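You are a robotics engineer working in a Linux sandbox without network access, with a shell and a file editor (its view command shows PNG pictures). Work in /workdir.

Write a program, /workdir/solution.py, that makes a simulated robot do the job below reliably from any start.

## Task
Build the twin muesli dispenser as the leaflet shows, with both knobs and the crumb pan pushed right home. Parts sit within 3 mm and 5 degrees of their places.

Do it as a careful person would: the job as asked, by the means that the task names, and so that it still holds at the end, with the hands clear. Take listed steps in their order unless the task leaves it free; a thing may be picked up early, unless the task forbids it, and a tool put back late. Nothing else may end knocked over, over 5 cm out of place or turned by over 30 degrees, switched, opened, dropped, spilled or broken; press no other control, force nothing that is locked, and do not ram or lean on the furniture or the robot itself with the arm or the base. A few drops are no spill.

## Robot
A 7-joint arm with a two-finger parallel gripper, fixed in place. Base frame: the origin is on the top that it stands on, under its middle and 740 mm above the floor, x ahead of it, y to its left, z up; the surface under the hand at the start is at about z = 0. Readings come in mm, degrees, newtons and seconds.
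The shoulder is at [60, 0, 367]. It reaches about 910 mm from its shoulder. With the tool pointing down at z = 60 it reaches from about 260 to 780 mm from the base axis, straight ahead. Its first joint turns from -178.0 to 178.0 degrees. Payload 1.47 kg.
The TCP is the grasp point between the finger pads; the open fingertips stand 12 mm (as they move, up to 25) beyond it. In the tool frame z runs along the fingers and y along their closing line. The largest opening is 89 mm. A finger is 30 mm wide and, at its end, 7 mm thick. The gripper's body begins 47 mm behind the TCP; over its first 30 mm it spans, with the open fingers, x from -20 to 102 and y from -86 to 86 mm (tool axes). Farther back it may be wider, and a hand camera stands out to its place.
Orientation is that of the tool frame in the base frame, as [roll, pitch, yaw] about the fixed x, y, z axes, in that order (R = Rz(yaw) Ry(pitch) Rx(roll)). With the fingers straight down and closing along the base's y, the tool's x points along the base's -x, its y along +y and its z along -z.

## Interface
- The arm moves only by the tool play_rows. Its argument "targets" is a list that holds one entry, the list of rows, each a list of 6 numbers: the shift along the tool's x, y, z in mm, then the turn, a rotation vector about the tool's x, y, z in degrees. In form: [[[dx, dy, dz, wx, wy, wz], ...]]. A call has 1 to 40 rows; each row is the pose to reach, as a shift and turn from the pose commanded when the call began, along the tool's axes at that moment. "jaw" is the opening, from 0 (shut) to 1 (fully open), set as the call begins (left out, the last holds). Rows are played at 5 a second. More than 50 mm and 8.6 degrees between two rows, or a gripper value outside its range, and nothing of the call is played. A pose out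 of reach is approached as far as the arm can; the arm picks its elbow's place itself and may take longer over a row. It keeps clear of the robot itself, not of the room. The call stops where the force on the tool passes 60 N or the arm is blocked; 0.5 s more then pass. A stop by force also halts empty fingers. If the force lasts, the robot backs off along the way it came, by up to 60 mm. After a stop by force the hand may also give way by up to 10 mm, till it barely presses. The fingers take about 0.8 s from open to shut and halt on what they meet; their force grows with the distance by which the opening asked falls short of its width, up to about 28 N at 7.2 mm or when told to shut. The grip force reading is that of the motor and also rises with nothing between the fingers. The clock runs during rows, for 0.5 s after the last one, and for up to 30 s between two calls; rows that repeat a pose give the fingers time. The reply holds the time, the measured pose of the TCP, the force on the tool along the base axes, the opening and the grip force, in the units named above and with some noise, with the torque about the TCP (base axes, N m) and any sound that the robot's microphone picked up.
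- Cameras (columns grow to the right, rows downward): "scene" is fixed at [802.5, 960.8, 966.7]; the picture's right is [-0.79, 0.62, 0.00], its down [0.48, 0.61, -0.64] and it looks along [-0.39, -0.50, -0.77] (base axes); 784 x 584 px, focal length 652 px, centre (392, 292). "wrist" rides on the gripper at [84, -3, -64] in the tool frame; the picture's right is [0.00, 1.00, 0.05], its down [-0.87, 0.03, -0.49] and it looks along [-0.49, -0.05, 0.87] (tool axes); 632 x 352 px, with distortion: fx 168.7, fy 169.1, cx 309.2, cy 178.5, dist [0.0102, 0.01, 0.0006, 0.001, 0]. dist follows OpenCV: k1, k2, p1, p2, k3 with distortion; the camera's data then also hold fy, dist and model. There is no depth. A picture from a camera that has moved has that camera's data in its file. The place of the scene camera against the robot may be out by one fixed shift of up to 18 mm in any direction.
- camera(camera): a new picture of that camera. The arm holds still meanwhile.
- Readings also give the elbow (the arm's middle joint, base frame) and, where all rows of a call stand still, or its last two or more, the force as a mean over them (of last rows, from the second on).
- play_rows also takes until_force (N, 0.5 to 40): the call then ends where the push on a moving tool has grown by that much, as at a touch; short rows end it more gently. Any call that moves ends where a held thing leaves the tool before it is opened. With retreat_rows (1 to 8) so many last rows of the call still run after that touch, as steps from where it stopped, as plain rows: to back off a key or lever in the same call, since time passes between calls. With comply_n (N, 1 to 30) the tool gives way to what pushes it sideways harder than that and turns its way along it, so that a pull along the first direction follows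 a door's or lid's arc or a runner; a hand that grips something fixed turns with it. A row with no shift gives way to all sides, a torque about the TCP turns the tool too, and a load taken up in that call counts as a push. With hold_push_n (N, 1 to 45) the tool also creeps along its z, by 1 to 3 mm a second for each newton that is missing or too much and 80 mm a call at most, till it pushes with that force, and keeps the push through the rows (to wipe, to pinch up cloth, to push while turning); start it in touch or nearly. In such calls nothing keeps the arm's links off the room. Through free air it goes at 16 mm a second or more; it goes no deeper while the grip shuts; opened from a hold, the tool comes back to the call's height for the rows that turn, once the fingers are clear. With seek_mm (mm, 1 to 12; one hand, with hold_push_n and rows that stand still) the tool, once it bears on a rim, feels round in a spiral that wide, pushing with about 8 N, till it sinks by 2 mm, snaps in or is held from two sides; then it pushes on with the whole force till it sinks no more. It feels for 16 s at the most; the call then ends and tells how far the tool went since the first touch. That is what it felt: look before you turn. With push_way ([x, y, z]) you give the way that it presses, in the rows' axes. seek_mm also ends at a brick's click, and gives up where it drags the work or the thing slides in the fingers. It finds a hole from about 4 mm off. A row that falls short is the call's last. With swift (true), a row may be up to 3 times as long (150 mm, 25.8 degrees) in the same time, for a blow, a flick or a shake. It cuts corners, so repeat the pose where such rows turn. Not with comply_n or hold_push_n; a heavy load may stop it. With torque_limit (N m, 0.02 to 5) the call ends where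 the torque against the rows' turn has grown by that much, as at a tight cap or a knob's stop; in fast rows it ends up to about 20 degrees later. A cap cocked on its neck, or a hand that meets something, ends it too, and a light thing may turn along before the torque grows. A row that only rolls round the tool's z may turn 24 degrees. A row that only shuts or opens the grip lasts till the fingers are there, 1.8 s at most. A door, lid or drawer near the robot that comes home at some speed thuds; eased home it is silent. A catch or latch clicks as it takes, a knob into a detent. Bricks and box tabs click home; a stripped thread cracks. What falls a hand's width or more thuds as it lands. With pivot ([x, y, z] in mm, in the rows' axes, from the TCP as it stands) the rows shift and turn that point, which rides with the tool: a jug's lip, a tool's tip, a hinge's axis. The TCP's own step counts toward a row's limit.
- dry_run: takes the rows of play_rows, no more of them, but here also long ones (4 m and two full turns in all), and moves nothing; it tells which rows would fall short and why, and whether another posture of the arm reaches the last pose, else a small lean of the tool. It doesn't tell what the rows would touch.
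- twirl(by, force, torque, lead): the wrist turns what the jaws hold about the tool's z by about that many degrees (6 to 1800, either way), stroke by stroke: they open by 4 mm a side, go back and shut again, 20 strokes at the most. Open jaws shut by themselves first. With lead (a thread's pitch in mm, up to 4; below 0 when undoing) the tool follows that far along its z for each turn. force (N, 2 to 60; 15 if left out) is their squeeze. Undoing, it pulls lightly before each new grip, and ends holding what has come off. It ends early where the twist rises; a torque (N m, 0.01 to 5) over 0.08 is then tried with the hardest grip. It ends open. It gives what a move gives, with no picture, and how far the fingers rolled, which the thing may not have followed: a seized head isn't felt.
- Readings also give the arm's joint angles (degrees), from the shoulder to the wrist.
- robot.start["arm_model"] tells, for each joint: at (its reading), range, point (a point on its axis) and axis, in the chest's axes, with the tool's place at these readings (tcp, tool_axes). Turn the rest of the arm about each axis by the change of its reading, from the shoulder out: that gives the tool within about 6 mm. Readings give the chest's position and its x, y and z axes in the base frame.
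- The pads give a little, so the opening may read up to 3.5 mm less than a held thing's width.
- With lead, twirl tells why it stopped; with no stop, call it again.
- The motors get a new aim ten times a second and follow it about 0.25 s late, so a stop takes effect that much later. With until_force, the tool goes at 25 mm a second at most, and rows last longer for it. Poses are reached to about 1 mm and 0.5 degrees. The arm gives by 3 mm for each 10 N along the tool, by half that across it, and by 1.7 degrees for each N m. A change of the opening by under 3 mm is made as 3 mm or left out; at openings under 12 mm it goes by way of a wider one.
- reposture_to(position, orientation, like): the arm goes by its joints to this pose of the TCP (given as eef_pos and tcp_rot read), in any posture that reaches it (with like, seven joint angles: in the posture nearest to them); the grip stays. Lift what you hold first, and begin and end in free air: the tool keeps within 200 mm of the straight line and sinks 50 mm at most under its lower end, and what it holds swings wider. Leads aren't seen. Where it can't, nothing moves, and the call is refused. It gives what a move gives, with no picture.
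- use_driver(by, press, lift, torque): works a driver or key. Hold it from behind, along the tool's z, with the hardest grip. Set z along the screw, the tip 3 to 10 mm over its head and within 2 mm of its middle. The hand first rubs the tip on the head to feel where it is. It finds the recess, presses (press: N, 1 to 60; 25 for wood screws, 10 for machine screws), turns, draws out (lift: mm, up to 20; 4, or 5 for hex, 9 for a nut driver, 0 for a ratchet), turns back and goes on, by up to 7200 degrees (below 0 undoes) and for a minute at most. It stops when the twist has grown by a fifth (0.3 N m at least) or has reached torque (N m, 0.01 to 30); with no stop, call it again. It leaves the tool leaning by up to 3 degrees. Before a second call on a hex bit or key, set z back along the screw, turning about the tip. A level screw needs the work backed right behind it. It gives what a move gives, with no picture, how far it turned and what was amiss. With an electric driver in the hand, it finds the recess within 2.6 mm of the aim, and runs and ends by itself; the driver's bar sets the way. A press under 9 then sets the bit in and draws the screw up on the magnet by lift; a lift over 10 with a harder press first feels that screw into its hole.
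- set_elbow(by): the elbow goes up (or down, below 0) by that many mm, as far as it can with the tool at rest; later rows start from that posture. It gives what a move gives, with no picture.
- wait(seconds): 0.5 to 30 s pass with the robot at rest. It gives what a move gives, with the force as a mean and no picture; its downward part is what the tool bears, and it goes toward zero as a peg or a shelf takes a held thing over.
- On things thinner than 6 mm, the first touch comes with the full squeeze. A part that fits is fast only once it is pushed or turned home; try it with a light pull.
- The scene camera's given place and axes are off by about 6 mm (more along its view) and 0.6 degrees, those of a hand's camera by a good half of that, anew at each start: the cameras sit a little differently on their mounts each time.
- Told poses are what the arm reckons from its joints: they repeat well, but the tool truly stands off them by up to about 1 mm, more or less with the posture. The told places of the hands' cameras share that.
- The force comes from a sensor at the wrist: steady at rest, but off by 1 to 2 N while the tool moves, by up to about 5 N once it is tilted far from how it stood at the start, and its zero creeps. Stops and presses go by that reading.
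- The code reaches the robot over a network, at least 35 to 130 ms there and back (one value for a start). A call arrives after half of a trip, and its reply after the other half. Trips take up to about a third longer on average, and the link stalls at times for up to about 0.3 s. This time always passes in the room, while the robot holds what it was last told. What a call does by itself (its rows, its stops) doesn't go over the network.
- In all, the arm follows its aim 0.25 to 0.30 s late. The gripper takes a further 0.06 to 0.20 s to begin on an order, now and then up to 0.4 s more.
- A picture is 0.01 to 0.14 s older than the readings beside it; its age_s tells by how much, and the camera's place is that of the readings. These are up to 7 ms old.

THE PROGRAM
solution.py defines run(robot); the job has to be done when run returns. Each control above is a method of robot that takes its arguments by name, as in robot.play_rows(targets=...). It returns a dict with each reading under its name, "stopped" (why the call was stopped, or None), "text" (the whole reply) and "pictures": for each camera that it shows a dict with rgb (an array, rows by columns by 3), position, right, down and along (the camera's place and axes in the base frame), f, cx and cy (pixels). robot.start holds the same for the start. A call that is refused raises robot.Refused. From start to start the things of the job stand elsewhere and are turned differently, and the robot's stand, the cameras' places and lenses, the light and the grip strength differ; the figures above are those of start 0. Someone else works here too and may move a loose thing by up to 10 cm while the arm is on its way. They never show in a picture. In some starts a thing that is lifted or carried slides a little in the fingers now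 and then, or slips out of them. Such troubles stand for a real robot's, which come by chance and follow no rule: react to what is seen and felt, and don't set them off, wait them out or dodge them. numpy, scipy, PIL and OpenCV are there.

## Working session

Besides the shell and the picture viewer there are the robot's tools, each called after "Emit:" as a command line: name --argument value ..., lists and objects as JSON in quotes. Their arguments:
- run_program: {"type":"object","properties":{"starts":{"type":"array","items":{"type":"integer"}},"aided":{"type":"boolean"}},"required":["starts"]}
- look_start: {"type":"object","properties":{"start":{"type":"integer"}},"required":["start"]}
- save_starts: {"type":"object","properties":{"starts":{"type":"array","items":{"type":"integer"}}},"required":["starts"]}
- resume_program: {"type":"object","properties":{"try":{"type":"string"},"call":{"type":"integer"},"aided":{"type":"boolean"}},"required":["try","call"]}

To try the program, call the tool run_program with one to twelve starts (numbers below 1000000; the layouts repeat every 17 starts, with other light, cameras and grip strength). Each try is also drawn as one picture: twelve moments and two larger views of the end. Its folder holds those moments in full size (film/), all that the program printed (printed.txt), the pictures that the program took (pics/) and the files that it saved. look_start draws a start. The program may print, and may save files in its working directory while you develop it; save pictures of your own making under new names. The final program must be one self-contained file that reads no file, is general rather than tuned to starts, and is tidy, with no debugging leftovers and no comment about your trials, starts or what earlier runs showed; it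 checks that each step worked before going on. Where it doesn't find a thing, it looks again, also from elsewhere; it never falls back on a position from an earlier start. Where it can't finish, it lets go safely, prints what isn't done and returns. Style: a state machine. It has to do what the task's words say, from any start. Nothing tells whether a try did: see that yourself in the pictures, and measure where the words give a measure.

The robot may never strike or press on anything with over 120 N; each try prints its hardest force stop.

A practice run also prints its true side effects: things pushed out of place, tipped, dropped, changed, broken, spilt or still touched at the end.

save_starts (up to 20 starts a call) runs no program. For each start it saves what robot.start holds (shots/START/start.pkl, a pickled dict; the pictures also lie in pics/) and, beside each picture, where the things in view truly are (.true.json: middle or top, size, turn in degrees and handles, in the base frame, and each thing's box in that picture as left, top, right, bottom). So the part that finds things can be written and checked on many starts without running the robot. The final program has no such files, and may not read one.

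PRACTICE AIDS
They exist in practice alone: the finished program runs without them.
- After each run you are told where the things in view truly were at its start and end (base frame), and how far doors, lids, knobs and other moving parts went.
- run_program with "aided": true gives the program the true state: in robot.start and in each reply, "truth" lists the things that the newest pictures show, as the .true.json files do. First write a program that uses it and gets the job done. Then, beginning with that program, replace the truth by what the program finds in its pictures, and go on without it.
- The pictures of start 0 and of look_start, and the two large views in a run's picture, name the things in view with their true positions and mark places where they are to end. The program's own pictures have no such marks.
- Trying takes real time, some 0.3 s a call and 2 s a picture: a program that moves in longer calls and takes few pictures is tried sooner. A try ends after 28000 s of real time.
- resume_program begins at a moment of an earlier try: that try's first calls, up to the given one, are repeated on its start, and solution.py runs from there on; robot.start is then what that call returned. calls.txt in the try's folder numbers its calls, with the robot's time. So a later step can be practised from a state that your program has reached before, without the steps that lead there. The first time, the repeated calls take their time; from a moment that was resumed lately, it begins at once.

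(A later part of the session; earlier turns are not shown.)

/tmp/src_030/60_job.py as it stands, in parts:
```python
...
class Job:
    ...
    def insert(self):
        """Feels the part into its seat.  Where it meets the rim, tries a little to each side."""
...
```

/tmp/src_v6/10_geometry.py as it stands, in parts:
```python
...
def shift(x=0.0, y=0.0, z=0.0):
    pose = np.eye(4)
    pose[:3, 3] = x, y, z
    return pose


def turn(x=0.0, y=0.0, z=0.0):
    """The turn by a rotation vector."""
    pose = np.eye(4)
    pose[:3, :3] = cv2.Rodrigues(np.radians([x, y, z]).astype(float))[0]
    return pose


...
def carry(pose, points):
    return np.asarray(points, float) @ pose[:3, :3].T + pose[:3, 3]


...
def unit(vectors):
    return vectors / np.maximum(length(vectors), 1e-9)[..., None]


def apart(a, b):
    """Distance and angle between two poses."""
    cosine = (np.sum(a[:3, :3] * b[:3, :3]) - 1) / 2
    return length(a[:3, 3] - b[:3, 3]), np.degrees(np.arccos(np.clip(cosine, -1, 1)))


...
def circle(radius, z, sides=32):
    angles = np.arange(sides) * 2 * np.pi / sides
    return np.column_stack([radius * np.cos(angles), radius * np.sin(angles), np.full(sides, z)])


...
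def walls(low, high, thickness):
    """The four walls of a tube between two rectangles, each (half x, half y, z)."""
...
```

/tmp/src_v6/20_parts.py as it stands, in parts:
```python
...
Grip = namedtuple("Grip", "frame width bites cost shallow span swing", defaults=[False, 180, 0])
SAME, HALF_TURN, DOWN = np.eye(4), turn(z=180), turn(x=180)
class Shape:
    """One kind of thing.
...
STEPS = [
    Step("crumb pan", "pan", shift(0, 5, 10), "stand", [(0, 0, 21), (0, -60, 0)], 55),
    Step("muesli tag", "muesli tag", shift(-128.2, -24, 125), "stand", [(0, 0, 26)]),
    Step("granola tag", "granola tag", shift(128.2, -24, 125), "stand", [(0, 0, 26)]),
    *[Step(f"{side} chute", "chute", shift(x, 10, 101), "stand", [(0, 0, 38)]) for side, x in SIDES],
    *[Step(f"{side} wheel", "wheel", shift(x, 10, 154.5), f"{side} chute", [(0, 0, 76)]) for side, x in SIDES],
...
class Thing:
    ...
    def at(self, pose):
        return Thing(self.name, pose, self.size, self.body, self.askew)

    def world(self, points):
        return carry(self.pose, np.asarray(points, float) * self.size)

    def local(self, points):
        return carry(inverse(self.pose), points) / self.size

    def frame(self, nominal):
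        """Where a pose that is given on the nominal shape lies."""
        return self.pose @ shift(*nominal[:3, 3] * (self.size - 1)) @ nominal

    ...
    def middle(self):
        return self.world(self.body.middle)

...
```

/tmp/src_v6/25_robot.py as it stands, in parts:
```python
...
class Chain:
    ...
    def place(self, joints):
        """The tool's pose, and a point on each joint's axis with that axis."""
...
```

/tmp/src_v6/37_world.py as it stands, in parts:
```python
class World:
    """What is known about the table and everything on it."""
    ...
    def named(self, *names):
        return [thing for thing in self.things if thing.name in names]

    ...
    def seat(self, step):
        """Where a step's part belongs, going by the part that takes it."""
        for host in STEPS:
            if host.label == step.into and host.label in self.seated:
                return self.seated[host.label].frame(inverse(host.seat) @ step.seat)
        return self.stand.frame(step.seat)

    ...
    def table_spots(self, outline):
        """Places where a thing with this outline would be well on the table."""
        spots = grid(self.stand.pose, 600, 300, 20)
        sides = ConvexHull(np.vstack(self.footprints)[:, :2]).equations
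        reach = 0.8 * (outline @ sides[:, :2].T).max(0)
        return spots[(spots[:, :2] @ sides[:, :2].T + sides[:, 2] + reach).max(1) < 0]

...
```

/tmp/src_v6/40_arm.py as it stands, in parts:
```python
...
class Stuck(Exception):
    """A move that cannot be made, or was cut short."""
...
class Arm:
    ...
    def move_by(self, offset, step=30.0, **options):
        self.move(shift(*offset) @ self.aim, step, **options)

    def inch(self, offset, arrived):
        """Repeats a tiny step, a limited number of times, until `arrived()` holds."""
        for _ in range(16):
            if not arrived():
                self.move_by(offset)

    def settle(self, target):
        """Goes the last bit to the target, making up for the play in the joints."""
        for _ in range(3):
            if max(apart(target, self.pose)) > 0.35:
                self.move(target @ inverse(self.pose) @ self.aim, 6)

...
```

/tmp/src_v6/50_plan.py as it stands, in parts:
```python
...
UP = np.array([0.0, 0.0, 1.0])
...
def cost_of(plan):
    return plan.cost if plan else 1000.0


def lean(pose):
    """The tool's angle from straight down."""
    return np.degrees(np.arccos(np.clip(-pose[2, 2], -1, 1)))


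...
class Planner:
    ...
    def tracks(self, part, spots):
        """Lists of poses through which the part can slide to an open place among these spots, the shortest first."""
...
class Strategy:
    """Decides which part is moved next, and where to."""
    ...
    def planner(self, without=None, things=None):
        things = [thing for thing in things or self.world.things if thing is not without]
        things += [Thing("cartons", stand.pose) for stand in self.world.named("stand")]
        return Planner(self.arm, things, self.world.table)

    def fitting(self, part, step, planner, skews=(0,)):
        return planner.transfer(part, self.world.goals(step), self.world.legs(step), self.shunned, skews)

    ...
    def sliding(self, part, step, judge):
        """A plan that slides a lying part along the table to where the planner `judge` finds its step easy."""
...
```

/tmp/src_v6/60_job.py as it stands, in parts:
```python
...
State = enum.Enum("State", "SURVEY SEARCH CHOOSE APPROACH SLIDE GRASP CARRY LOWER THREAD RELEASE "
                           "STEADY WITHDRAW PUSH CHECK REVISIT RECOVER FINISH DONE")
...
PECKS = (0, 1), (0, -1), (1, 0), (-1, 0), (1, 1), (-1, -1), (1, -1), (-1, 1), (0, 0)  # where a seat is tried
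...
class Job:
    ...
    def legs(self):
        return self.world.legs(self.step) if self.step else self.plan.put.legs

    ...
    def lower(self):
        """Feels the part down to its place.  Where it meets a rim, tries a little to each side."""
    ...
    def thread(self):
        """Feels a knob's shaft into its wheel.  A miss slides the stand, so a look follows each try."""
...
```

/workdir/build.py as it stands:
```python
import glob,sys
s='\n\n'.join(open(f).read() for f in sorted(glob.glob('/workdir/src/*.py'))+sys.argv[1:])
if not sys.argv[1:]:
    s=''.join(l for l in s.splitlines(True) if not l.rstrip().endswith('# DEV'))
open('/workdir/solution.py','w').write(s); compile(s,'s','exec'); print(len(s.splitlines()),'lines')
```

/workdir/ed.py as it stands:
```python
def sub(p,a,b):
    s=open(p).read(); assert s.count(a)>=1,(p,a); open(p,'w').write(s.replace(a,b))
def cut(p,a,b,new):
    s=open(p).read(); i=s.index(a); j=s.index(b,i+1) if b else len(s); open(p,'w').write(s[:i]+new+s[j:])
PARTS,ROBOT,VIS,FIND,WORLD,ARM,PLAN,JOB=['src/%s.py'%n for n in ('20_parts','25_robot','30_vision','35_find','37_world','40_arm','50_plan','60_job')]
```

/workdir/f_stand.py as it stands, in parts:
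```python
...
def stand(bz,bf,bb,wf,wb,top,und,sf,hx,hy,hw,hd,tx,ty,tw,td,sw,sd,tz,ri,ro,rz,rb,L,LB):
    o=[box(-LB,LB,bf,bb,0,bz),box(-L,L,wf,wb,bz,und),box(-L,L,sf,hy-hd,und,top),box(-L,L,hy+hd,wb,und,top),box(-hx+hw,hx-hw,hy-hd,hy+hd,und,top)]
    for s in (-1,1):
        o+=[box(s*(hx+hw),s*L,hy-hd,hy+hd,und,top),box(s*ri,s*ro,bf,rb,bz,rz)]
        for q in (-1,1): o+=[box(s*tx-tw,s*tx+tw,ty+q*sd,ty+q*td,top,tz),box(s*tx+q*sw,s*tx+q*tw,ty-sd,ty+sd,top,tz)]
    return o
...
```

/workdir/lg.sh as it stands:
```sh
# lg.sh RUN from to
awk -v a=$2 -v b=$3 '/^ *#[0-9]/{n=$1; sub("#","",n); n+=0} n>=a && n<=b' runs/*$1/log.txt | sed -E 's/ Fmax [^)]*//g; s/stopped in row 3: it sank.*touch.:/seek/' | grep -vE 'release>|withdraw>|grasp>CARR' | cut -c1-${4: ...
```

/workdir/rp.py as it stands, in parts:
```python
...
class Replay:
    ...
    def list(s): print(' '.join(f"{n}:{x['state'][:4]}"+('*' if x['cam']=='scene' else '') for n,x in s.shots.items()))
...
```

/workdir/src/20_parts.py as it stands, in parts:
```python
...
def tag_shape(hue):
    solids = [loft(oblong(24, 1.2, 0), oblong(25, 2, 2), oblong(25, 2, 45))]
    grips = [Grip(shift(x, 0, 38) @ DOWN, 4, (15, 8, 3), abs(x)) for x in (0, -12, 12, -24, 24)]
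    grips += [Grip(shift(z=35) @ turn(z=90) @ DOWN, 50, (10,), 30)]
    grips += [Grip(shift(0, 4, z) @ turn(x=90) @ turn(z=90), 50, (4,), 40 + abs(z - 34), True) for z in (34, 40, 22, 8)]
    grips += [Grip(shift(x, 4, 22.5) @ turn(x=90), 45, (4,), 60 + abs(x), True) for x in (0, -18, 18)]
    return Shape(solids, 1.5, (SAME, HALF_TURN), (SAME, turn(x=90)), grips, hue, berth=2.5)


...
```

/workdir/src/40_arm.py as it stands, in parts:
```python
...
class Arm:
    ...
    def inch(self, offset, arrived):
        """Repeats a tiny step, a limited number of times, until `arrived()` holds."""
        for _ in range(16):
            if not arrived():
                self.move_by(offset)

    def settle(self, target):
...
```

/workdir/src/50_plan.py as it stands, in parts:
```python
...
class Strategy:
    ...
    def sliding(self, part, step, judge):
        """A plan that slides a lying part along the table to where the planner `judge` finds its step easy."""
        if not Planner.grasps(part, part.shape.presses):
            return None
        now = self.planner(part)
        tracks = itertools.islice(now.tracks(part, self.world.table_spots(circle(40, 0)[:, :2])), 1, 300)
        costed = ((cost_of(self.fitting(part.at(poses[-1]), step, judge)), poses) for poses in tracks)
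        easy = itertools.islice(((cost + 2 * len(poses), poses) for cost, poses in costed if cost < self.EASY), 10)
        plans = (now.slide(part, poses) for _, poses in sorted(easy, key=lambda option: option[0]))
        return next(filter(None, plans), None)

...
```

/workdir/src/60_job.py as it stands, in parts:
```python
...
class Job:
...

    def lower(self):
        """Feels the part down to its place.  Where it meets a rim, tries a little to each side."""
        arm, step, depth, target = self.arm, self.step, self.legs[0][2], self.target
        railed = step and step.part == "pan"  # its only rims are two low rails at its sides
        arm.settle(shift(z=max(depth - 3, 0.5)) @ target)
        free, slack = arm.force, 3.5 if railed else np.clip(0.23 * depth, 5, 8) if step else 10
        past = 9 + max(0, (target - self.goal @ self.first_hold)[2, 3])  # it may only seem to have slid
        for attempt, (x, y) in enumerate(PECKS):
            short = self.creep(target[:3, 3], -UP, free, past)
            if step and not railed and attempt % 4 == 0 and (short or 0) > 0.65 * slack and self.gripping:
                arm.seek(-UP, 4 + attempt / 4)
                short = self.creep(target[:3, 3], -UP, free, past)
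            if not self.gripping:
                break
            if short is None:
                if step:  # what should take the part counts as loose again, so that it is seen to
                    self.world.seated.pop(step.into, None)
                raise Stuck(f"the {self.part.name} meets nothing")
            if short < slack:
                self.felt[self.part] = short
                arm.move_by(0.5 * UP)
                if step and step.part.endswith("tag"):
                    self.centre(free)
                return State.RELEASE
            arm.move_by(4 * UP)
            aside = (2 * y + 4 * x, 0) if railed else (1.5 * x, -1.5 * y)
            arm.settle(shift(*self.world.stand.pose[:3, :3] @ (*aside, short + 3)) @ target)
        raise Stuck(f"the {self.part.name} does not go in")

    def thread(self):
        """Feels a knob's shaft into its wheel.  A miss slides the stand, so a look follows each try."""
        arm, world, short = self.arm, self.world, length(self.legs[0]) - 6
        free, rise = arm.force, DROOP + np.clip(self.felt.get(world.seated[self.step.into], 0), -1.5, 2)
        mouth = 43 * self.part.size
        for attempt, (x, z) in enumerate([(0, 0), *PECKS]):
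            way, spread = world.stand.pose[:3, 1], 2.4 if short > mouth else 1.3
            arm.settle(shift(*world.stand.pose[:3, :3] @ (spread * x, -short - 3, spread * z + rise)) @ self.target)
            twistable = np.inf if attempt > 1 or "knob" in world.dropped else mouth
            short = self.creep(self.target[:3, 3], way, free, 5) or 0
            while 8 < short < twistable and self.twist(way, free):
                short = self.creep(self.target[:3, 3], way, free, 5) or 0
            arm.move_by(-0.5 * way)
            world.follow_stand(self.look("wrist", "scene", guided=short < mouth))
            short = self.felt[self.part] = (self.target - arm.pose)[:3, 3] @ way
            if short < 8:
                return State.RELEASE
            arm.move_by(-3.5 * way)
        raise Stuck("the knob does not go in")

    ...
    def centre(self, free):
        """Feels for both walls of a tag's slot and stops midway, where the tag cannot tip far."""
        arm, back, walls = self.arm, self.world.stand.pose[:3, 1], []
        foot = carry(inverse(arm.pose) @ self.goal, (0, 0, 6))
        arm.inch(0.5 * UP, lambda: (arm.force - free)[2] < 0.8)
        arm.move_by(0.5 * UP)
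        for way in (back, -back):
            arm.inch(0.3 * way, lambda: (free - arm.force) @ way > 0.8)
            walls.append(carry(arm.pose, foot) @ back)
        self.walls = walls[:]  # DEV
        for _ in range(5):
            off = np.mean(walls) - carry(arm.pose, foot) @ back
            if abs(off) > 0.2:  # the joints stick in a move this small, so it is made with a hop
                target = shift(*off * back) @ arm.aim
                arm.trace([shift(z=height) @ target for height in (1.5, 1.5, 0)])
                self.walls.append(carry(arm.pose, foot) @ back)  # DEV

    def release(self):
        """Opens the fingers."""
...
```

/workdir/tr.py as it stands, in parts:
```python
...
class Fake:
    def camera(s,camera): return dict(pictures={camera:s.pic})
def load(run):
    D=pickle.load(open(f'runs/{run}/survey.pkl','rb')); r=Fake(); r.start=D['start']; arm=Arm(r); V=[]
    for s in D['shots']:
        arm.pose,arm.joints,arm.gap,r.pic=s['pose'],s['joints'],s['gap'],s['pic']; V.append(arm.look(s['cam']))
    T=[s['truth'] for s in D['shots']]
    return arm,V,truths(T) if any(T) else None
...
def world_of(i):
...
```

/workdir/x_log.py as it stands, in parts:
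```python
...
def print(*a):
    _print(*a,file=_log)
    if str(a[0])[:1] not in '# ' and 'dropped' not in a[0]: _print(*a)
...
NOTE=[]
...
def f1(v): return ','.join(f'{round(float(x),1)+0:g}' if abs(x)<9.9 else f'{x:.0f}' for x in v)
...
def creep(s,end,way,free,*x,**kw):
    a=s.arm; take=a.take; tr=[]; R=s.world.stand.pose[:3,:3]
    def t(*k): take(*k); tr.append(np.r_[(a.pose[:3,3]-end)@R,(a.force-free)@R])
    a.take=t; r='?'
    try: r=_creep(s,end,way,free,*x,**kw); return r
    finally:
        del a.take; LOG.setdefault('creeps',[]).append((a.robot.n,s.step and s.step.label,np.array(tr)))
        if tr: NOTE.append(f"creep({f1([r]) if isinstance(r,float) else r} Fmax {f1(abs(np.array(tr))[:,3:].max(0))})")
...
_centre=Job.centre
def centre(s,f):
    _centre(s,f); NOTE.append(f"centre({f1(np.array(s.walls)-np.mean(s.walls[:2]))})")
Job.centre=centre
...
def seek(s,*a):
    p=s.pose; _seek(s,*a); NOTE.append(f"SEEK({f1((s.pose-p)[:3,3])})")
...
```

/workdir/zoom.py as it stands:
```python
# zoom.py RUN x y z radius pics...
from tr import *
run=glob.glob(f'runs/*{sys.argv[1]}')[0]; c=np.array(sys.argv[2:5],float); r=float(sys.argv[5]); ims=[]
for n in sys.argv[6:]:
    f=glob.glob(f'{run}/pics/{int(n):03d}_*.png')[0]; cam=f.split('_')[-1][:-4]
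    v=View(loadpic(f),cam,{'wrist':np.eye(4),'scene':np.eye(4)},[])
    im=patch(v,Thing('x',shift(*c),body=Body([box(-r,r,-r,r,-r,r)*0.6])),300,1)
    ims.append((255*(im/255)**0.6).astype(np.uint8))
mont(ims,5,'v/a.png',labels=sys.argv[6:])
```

View /workdir/runs/070_start163/film.png

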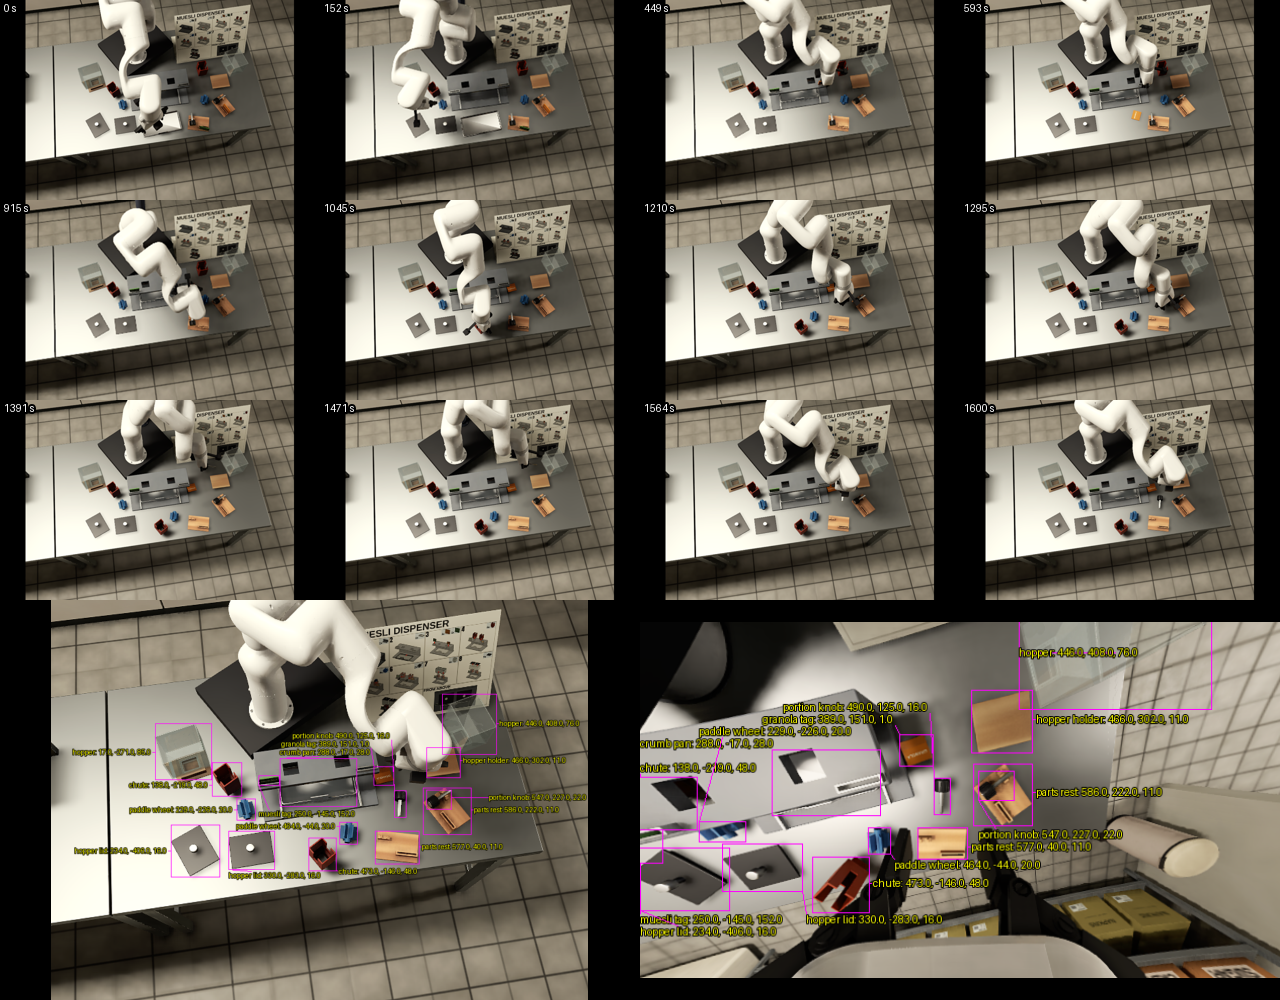

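```bash
cd /workdir && export OMP_NUM_THREADS=1 OPENBLAS_NUM_THREADS=1 && python3 zoom.py 070_start163 382 81 152 60 281 282 358 360 362 365 368 375 381 390 491 492 532 687 689 && cp v/a.png v/b.png && python3 zoom.py 070_start163 614 212 29 60 262 263 265 271 279
```

```text
(no output)
```

View /workdir/v/b.png

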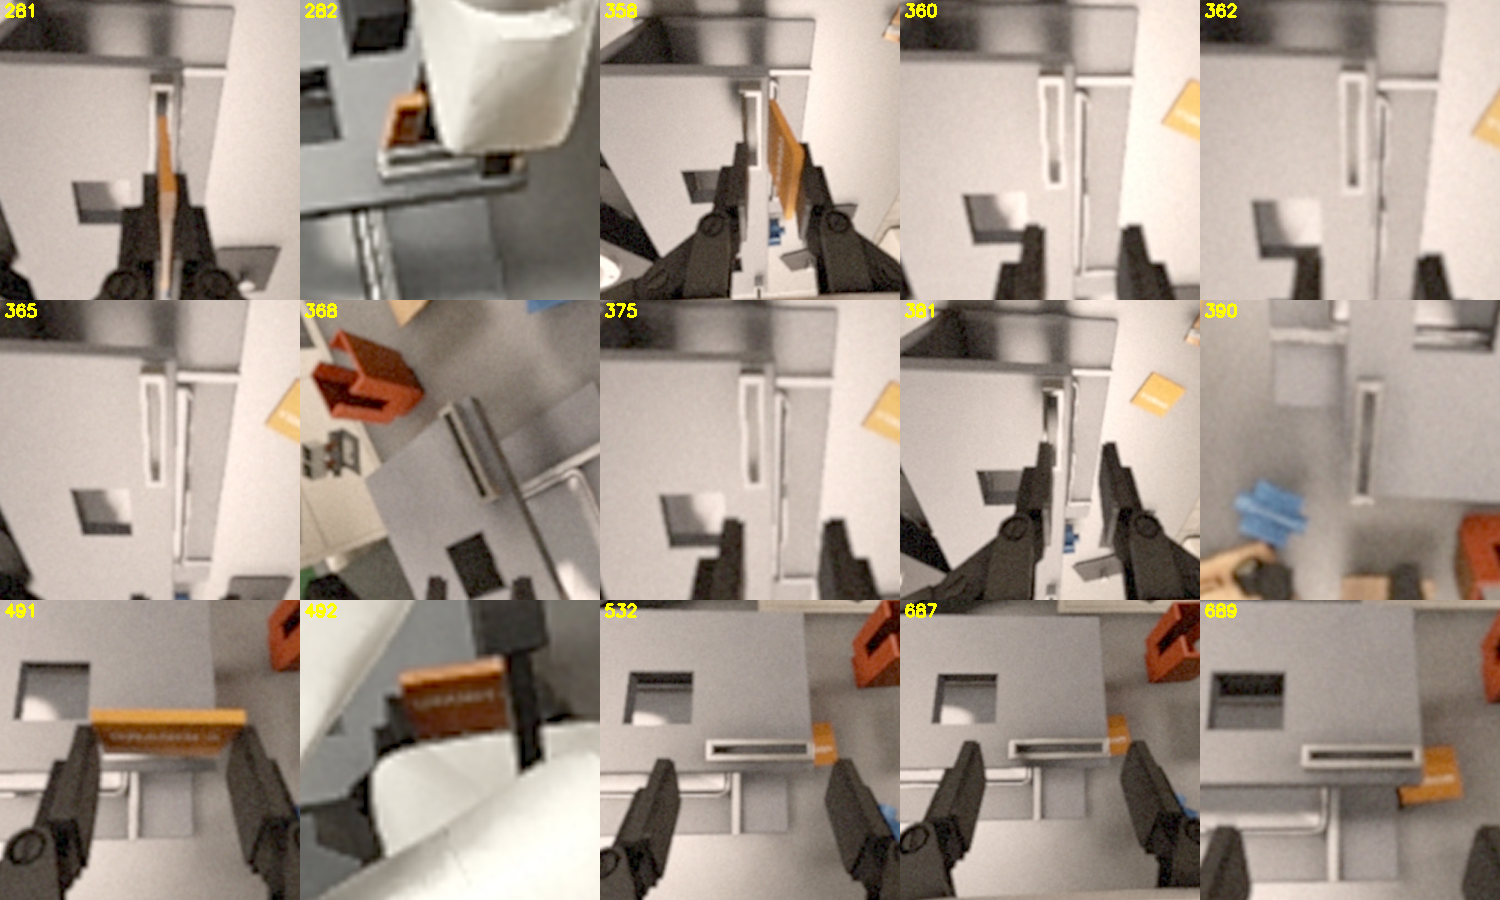

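```bash
cd /workdir && python3 - <<'E'
import json,numpy as np
t=np.radians(60);R=np.array([[np.cos(t),-np.sin(t),0],[np.sin(t),np.cos(t),0],[0,0,1]])
P=lambda n:np.array(json.load(open(f'runs/070_start163/pics/{n}_wrist.json'))['position'])
for a,b in((198,232),(281,358),(491,532)): print(a,b,((P(b)-P(a))@R).round(1))
L=[l.split() for l in open('runs/070_start163/calls.txt')]; L=[l for l in L if l[0].isdigit()]
for lo,hi in((252,326),(458,498)): print([round(float(b[1])-float(a[1]),1) for a,b in zip(L[lo-1:hi],L[lo:hi])])
E
grep -ho "centre([^)]*)" runs/0[4-6]*/log.txt | cut -d, -f1 | sed 's/centre(//' | sort -n | uniq -c | tr -s ' \n' ' '; echo; grep -h "SEEK.*centre" runs/0[4-6]*/log.txt | sed -E 's/ Fmax [^)]*//g' | cut -c1-220
cat > solution.py <<'E'
def run(robot):
    s=robot.start
    print({k:s[k] for k in s if k in('eef_pos','tcp_rot','finger_gap')})
    for c in('scene','wrist'):
        o=robot.camera(camera=c); print([t for t in o.get('truth') or [] if 'tag' in t['name'] or 'stand' in t['name']])
E
```

```text
198 232 [ -0.6  -1.2 -26.3]
281 358 [ -3.4  -4.6 -26. ]
491 532 [ -0.3  -3.7 -30.7]
[1.8, 1.0, 1.0, 1.1, 1.0, 1.0, 1.1, 1.0, 1.0, 1.0, 16.9, 1.0, 1.0, 1.1, 1.1, 1.0, 1.0, 1.0, 1.1, 1.0, 1.0, 1.1, 1.0, 1.0, 1.0, 1.1, 1.0, 1.0, 1.1, 1.0, 1.0, 1.0, 1.1, 1.1, 1.0, 1.0, 1.0, 1.1, 5.6, 1.0, 1.1, 1.0, 1.0, 1.1, 1.0, 1.0, 1.0, 1.1, 1.0, 1.0, 1.1, 1.1, 1.0, 1.0, 1.1, 1.1, 1.0, 1.0, 1.1, 1.0, 1.1, 1.0, 1.0, 1.0, 1.0, 1.1, 1.4, 1.5, 1.4, 1.4, 1.5, 2.2, 0.1, 2.3]
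[2.1, 1.0, 1.0, 1.0, 1.1, 1.0, 1.0, 1.0, 1.1, 1.0, 1.1, 1.0, 1.1, 6.3, 1.0, 1.0, 1.1, 1.0, 1.0, 1.1, 1.0, 1.0, 1.0, 1.1, 1.0, 1.0, 1.0, 1.1, 1.0, 1.0, 1.0, 1.1, 1.0, 1.0, 1.1, 1.0, 1.4, 2.3, 0.0, 2.9]
 1 -0.1 7 0 4 0.1 3 0.2 5 0.3 7 0.4 19 0.5 19 0.6 13 0.7 4 0.8 1 0.9 1 1.7 
#221 lower>RELE  creep(10) SEEK(-0.1,3.8,-7.6) creep(2.6) centre(0.6,-0.6,-0.2)
#215 lower>RELE  creep(8.6) SEEK(-0.3,-1,-12) creep(-3.5) centre(0.7,-0.7,-0.4,-0.4,0.6,-0.3,-0.3)
#395 lower>RELE  creep(11) SEEK(-0.5,0,-8.2) creep(2.9) centre(0,0)
#213 lower>RELE  creep(12) SEEK(-0.7,0,-11) centre(0.1,-0.1)
#249 lower>RELE  creep(3.9) SEEK(1.6,-1.9,-0.2) creep(3.2) centre(-0.1,0.1)
#191 lower>RELE  creep(12) SEEK(-0.7,-0.5,-12) creep(0.3) centre(0.5,-0.5,-0.5,-0.5,0.8,-0.4,-0.4)
#252 lower>RELE  creep(13) SEEK(1.4,0.4,-12) creep(1.4) centre(0.7,-0.7,-0.8,0.5,-0.6,0.5,-0.5)
#228 lower>RELE  creep(4.9) SEEK(-0.4,1.1,-0.2) creep(4.7) centre(0.4,-0.4,-0.4,-0.5,0.2,0.3,-0.3)
#279 lower>RELE  creep(12) SEEK(1.6,0,-12) creep(0.2) centre(0.5,-0.5,-0.6,0.4,0.4,-0.2,-0.2)
#230 lower>RELE  creep(11) SEEK(0.8,0.1,-10) creep(0) centre(0.3,-0.3,-0.3,-0.3,0.4,-0.3,-0.2)
#230 lower>RELE  creep(11) SEEK(0.8,0,-11) creep(0.2) centre(0.8,-0.8,-0.1)
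```

Emit:
resume_program --try "070_start163" --call 256 --aided true

```text
start 163: the program ran to its end; ended at 426 s after 2 calls; force stops 0; side effects: mu tag b is still touched; picture: runs/071_start163/film.png
truly, at the start (base frame, mm): crumb pan middle [448.0, -126.0, 18.0], turned 63.0 degrees; muesli tag middle [621.0, 38.0, 29.0], turned -145.0 degrees; chute middle [138.0, -219.0, 48.0], turned 0.0 degrees; paddle wheel middle [229.0, -226.0, 20.0], turned 67.0 degrees; portion knob middle [547.0, 227.0, 22.0], turned -4.0 degrees; hopper middle [17.0, -271.0, 85.0], turned 72.0 degrees; hopper lid middle [234.0, -406.0, 16.0], turned -7.0 degrees; granola tag middle [614.0, 212.0, 29.0], turned 177.0 degrees; chute middle [350.0, 258.0, 48.0], turned -27.0 degrees; paddle wheel middle [496.0, 154.0, 20.0], turned 37.0 degrees; portion knob middle [537.0, 24.0, 22.0], turned 55.0 degrees; hopper middle [446.0, 408.0, 76.0], turned 163.0 degrees; hopper lid middle [330.0, -283.0, 16.0], turned -119.0 degrees; dispenser stand middle [295.0, -21.0, 70.0], turned 60.0 degrees; parts rest middle [577.0, 40.0, 11.0], turned 45.0 degrees
truly, at the end (base frame, mm): crumb pan middle [289.0, -19.0, 28.0], turned 60.0 degrees; muesli tag middle [249.0, -147.0, 152.0], turned -120.0 degrees; chute middle [138.0, -219.0, 48.0], turned 0.0 degrees; paddle wheel middle [229.0, -226.0, 20.0], turned 67.0 degrees; portion knob middle [547.0, 227.0, 22.0], turned -4.0 degrees; hopper middle [17.0, -271.0, 85.0], turned 72.0 degrees; hopper lid middle [234.0, -406.0, 16.0], turned -7.0 degrees; granola tag middle [381.0, 78.0, 174.0], turned -120.0 degrees; chute middle [350.0, 258.0, 48.0], turned -27.0 degrees; paddle wheel middle [496.0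, 154.0, 20.0], turned 37.0 degrees; portion knob middle [537.0, 24.0, 22.0], turned 55.0 degrees; hopper middle [446.0, 408.0, 76.0], turned 163.0 degrees; hopper lid middle [330.0, -283.0, 16.0], turned -119.0 degrees; dispenser stand middle [295.0, -21.0, 70.0], turned 60.0 degrees; parts rest middle [577.0, 40.0, 11.0], turned 45.0 degrees; hopper holder middle [466.0, 302.0, 11.0], turned -120.0 degrees
{'eef_pos': [381.5, 78.1, 197.9], 'tcp_rot': [-179.9, 1.9, 59.7], 'finger_gap': 4.0}
[{'name': 'muesli tag', 'centre': [249.0, -147.0, 152.0], 'size': [52.0, 4.0, 46.0], 'yaw': -120.0, 'tilt': 1, 'foot_top_z': [128.0, 175.0]}, {'name': 'granola tag', 'centre': [381.0, 78.0, 174.0], 'size': [52.0, 4.0, 46.0], 'yaw': -120.0, 'tilt': 2, 'foot_top_z': [150.0, 198.0]}, {'name': 'dispenser stand', 'centre': [295.0, -21.0, 70.0], 'size': [330.0, 176.0, 141.0], 'yaw': 60.0, 'tilt': 0, 'foot_top_z': [-1.0, 141.0]}]
[{'name': 'muesli tag', 'centre': [249.0, -147.0, 152.0], 'size': [52.0, 4.0, 46.0], 'yaw': -120.0, 'tilt': 1, 'foot_top_z': [128.0, 175.0]}, {'name': 'granola tag', 'centre': [381.0, 78.0, 174.0], 'size': [52.0, 4.0, 46.0], 'yaw': -120.0, 'tilt': 2, 'foot_top_z': [150.0, 198.0]}, {'name': 'dispenser stand', 'centre': [295.0, -21.0, 70.0], 'size': [330.0, 176.0, 141.0], 'yaw': 60.0, 'tilt': 0, 'foot_top_z': [-1.0, 141.0]}]
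```

```bash
cd /workdir && python3 build.py; cmp solution.py solution_v6.py.txt
```

```text
2521 lines
```

```bash
cd /workdir && export OMP_NUM_THREADS=1 OPENBLAS_NUM_THREADS=1 && cat > /tmp/e.py <<'E'
import sys; sys.path.insert(0,'/workdir')
from ed import *
s=open(JOB).read()
a=s.index("    def lower(self):"); b=s.index("    def thread(self):")
s=s[:a]+'''    def lower(self):
        """Feels the part down to its place.  Where it meets a rim, tries a little to each side."""
        arm, step, depth, target = self.arm, self.step, self.legs[0][2], self.target
        railed, slotted = (step and step.part.endswith(kind) for kind in ("pan", "tag"))
        arm.settle(shift(z=max(depth - 3, 0.5)) @ target)
        free, slack = arm.force, 3.5 if railed else np.clip(0.23 * depth, 5, 8) if step else 10
        past = 9 + max(0, (target - self.goal @ self.first_hold)[2, 3])  # it may only seem to have slid
        for attempt, (x, y) in enumerate(PECKS):
            short = self.creep(target[:3, 3], -UP, free, past)
            if step and not railed and attempt % 4 == 0 and (short or 0) > 0.65 * slack and self.gripping:
                arm.seek(-UP, 4 + attempt / 4)
                short = self.creep(target[:3, 3], -UP, free, past)
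            if not self.gripping:
                break
            if short is None:
                if step:  # what should take the part counts as loose again, so that it is seen to
                    self.world.seated.pop(step.into, None)
                raise Stuck(f"the {self.part.name} meets nothing")
            if short < slack:
                arm.move_by(0.5 * UP)
                if not slotted or self.centre(free):
                    self.felt[self.part] = short
                    return State.RELEASE
                arm.move_by(depth / 2 * UP)  # it has come down beside its slot
                short += depth / 2
            if railed or slotted:  # the doubt lies along the pads, where they do not centre it
                aside = (2 * y + 4 * x) * unit(np.cross(UP, target[:3, 1]))
            else:
                aside = self.world.stand.pose[:3, :3] @ (1.5 * x, -1.5 * y, 0)
            arm.move_by(4 * UP)
            arm.settle(shift(*aside + (short + 3) * UP) @ target)
        raise Stuck(f"the {self.part.name} does not go in")

'''+s[b:]
open(JOB,'w').write(s)
sub(JOB,'''"""Feels for both walls of a tag's slot and stops midway, where the tag cannot tip far."""''','''"""Stops midway between the walls of a tag's slot, where it cannot tip far.  Tells whether both are felt."""''')
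sub(JOB,'''            arm.inch(0.3 * way, lambda: (free - arm.force) @ way > 0.8)
''','''            if not arm.inch(0.3 * way, lambda: (free - arm.force) @ way > 0.8):
                return False
''')
sub(JOB,'''                self.walls.append(carry(arm.pose, foot) @ back)  # DEV
''','''                self.walls.append(carry(arm.pose, foot) @ back)  # DEV
        return True
''')
sub(ARM,'''until `arrived()` holds."""
        for _ in range(16):
            if not arrived():
                self.move_by(offset)
''','''until `arrived()` holds.  Tells whether it does."""
        for _ in range(16):
            if not arrived():
                self.move_by(offset)
        return arrived()
''')
sub(PARTS,'''    return Shape(solids, 1.5, (SAME, HALF_TURN), (SAME, turn(x=90)), grips, hue, berth=2.5)''','''    presses = [Grip(shift(0, 2, 22.5) @ turn(x=90) @ turn(z=angle), 14, (-4, -9), 0, True, 60)
               for angle in range(0, 180, 15)]
    return Shape(solids, 1.5, (SAME, HALF_TURN), (SAME, turn(x=90)), grips, hue, berth=2.5, presses=presses)''')
sub(PLAN,'''        now = self.planner(part)
        tracks''','''        now, limit = self.planner(part), self.HARD if part.name.endswith("tag") else self.EASY
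        tracks''')
sub(PLAN,"for cost, poses in costed if cost < self.EASY), 10)","for cost, poses in costed if cost < limit), 10)")
sub('/workdir/x_log.py','''    _centre(s,f); NOTE.append(f"centre({f1(np.array(s.walls)-np.mean(s.walls[:2]))})")''','''    r=_centre(s,f); NOTE.append(f"centre({f1(np.array(s.walls)-np.mean(s.walls[:2]))})" if r else "NOWALL"); return r''')
E
python3 /tmp/e.py && python3 build.py && cat dev.py | head -8 && cat > t_tagslide.py <<'E'
from tr import *
import time
arm,T,st=world_of(10); w=World(arm.mounts); w.things=[st]+[t for t in T if t is not st]; w.stand=st
w.footprints=[t.world(t.body.corners) for t in T]
for s in STEPS[:2]:
    p=w.named(s.part)[0]; p.pose=w.seat(s); w.seated[s.label]=p
tag=w.named('granola tag')[0]; S=Strategy(arm,w)
tag.pose=shift(389,151,w.table)@turn(z=float(sys.argv[1]))@tag.frame(tag.shape.rests[1])*0+shift(389,151,w.table)@turn(z=float(sys.argv[1]))@tag.at(SAME).frame(tag.shape.rests[1])
print('top edge points',tag.pose[:3,2].round(2),'stand y',st.pose[:3,1].round(2))
t=time.time(); print('fit',cost_of(S.fitting(tag,STEPS[2],S.planner(tag))),time.time()-t)
t=time.time(); p=S.sliding(tag,STEPS[2],S.planner(tag)); print('slide',cost_of(p),time.time()-t)
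if p: print(tag.at(p.goal).middle.round(),apart(p.goal,tag.pose),len(p.track),lean(p.pick.contact),cost_of(S.fitting(tag.at(p.goal),STEPS[2],S.planner(tag))))
E
(timeout 200 python3 t_tagslide.py -114 > /tmp/o1 2>&1 & timeout 200 python3 t_tagslide.py 66 > /tmp/o2 2>&1; wait); cat /tmp/o1 /tmp/o2
```

```text
2530 lines
import glob,pickle,json,os,sys,time,types
import numpy as np, cv2
from mont import mont
np.set_printoptions(precision=2,suppress=True,linewidth=200)
def source(): return '\n\n'.join(open(f).read() for f in sorted(glob.glob('/workdir/src/*.py')))
for _f in sorted(glob.glob('/workdir/src/*.py')): exec(compile(open(_f).read(),_f,'exec'),globals())
def loadpic(png):
    d={k:(np.array(v) if isinstance(v,list) else v) for k,v in json.load(open(png[:-4]+'.json')).items()}
```

```bash
cd /workdir && export OMP_NUM_THREADS=1 OPENBLAS_NUM_THREADS=1 && python3 - <<'E'
s=open('t_tagslide.py').read()
s=s[:s.index("t=time.time(); p=S.sliding")]+'''now=S.planner(tag); t=time.time()
TR=list(itertools.islice(now.tracks(tag,w.table_spots(circle(40,0)[:,:2])),1,300)); print(len(TR),time.time()-t)
for k in range(0,len(TR),6):
    t=time.time(); P=TR[k][-1]; c=cost_of(S.fitting(tag.at(P),STEPS[2],now))
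    print(k,st.local(tag.at(P).middle).round()[:2],(P[:3,2]@st.pose[:3,:3]).round(1)[:2],round(c),'%.1fs'%(time.time()-t),end='; ')
'''
open('t_tagslide2.py','w').write(s)
E
(timeout 70 python3 -u t_tagslide2.py -114 > /tmp/o1 2>&1 & timeout 70 python3 -u t_tagslide2.py 66 > /tmp/o2 2>&1; wait); cat /tmp/o1; echo; cat /tmp/o2
```

```text
top edge points [-0.91  0.41  0.  ] stand y [-0.87  0.5   0.  ]
fit 1000.0 0.5640976428985596
299 1.1644232273101807
0 [230.  -6.] [0.2 1. ] 1000 0.5s; 6 [230.  -6.] [-0.6  0.8] 1000 0.6s; 12 [230.  -6.] [0.8 0.6] 1000 0.8s; 18 [295.  -2.] [-0.6  0.8] 1000 0.6s; 24 [309. -27.] [0.6 0.8] 143 1.2s; 30 [205. -21.] [ 0.9 -0.4] 123 0.9s; 36 [255.   8.] [ 0.8 -0.6] 114 1.3s; 42 [230.  -6.] [-0.2 -1. ] 1000 0.6s; 48 [255.   8.] [ 0.1 -1. ] 109 0.8s; 54 [309. -27.] [ 0.1 -1. ] 127 1.0s; 60 [117. 130.] [-0.9  0.4] 1000 0.6s; 66 [ 63. 166.] [0.9 0.4] 1000 0.5s; 72 [ 48. 191.] [-0.1  1. ] 1000 0.7s; 78 [ 23. 177.] [0.2 1. ] 1000 0.6s; 84 [ 23. 177.] [0.8 0.6] 1000 0.6s; 90 [ 63. 166.] [ 0.9 -0.4] 1000 0.6s; 96 [ -2. 162.] [0.9 0.4] 1000 0.6s; 102 [ 23. 177.] [-1.   0.2] 1000 0.6s; 108 [  9. 202.] [0.4 0.9] 1000 0.7s; 114 [  9. 202.] [-0.4  0.9] 1000 0.7s; 120 [ 84. 246.] [0.9 0.4] 1000 0.6s; 126 [ -2. 162.] [ 0.9 -0.4] 1000 0.7s; 132 [ 19. 242.] [0.4 0.9] 1000 0.6s; 138 [ 84. 246.] [ 0.9 -0.4] 1000 0.6s; 144 [-42. 173.] [0.8 0.6] 1000 0.6s; 150 [ 45. 256.] [0.8 0.6] 1000 0.6s; 156 [ -2. 162.] [-0.9 -0.4] 1000 0.7s; 162 [ 70. 271.] [0.6 0.8] 1000 0.6s; 168 [ 13. 137.] [ 0.6 -0.8] 1000 0.7s; 174 [-27. 148.] [-1.  -0.1] 1000 0.7s; 180 [ -6. 227.] [-0.8  0.6] 1000 0.7s; 186 [ 45. 256.] [-1.   0.2] 1000 0.7s; 192 [  5. 267.] [0.6 0.8] 1000 0.6s; 198 [ 45. 256.] [ 0.6 -0.8] 1000 0.6s; 204 [ 70. 271.] [ 0.8 -0.6] 1000 0.6s; 210 [-67. 158.] [0.9 0.4] 1000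 0.6s; 216 [ 23. 177.] [-0.2 -1. ] 1000 0.7s; 222 [  5. 267.] [-0.8  0.6] 1000 0.7s; 228 [ 55. 296.] [0.8 0.6] 172 0.8s; 234 [ 80. 311.] [-0.1  1. ] 1000 0.6s; 240 [  9. 202.] [-0.4 -0.9] 1000 0.7s; 246 [-56. 198.] [ 0.9 -0.4] 1000 0.7s; 252 [-81. 184.] [-0.8  0.6] 1000 0.7s; 258 [-46. 238.] [0.9 0.4] 1000 0.7s; 264 [-52. 133.] [ 0.6 -0.8] 1000 0.8s; 270 [ -6. 227.] [ 0.1 -1. ] 1000 0.8s; 276 [-20. 252.] [-1.   0.2] 1000 0.6s; 282 [-81. 184.] [ 0.8 -0.6] 1000 0.7s; 288 [-96. 209.] [0.2 1. ] 1000 0.6s; 294 [-71. 223.] [1.  0.1] 1000 0.6s; 
top edge points [ 0.91 -0.41  0.  ] stand y [-0.87  0.5   0.  ]
fit 1000.0 0.5746326446533203
299 1.1727924346923828
0 [205. -21.] [ 0.4 -0.9] 104 0.8s; 6 [255.   8.] [ 0.1 -1. ] 109 1.0s; 12 [205. -21.] [ 0.9 -0.4] 123 0.9s; 18 [295.  -2.] [-0.8 -0.6] 108 1.0s; 24 [230.  -6.] [-1.   0.2] 1000 0.7s; 30 [205. -21.] [0.9 0.4] 152 0.8s; 36 [255.   8.] [0.6 0.8] 1000 0.6s; 42 [205. -21.] [0.4 0.9] 1000 0.6s; 48 [215.  19.] [-0.4  0.9] 1000 0.6s; 54 [201.  44.] [-0.1  1. ] 1000 0.5s; 60 [ 88. 181.] [-0.2 -1. ] 1000 0.6s; 66 [117. 130.] [-0.9  0.4] 1000 0.6s; 72 [ 48. 191.] [-0.6 -0.8] 1000 0.7s; 78 [ 63. 166.] [ 0.9 -0.4] 1000 0.6s; 84 [ -2. 162.] [-0.4 -0.9] 1000 0.8s; 90 [ -2. 162.] [ 0.4 -0.9] 1000 0.7s; 96 [ 23. 177.] [-1.   0.2] 1000 0.6s; 102 [  9. 202.] [-0.4 -0.9] 1000 0.7s; 108 [  9. 202.] [ 0.4 -0.9] 1000 0.7s; 114 [ 59. 231.] [-1.  -0.1] 1000 0.6s; 120 [ 48. 191.] [-0.8  0.6] 1000 0.7s; 126 [ 78. 141.] [-0.6  0.8] 1000 0.6s; 132 [ -2. 162.] [-0.9  0.4] 1000 0.5s; 138 [ 59. 231.] [-0.8  0.6] 1000 0.7s; 144 [ 84. 246.] [-0.9  0.4] 1000 0.7s; 150 [ 63. 166.] [-0.4  0.9] 1000 0.6s; 156 [ 84. 246.] [0.9 0.4] 1000 0.6s; 162 [ 23. 177.] [0.8 0.6] 1000 0.6s; 168 [ 74. 206.] [-0.4  0.9] 1000 0.6s; 174 [  5. 267.] [ 0.1 -1. ] 1000 0.6s; 180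 [-31. 213.] [ 0.6 -0.8] 1000 0.7s; 186 [ 13. 137.] [0.8 0.6] 1000 0.6s; 192 [ 59. 231.] [0.6 0.8] 1000 0.6s; 198 [ 38. 152.] [-0.1  1. ] 1000 0.6s; 204 [-81. 184.] [ 0.1 -1. ] 1000 0.7s; 210 [-31. 213.] [ 1.  -0.2] 1000 0.7s; 216 [ 55. 296.] [-0.8 -0.6] 1000 0.6s; 222 [-67. 158.] [-0.9 -0.4] 1000 0.7s; 228 [ 59. 231.] [-0.1  1. ] 1000 0.7s; 234 [-67. 158.] [ 0.9 -0.4] 1000 0.7s; 240 [-16. 188.] [0.6 0.8] 1000 0.7s; 246 [-52. 133.] [-1.   0.2] 1000 0.7s; 252 [ 38. 152.] [-0.1  1. ] 1000 0.0s; 258 [ 84. 246.] [0.4 0.9] 1000 0.6s; 264 [-20. 252.] [ 1.  -0.2] 1000 0.7s; 270 [  5. 267.] [-0.8  0.6] 1000 0.7s; 276 [-16. 188.] [-0.1  1. ] 1000 0.7s; 282 [-27. 148.] [-0.1  1. ] 1000 0.7s; 288 [-81. 184.] [-0.8  0.6] 1000 0.7s; 294 [  5. 267.] [0.6 0.8] 1000 0.6s; 
```

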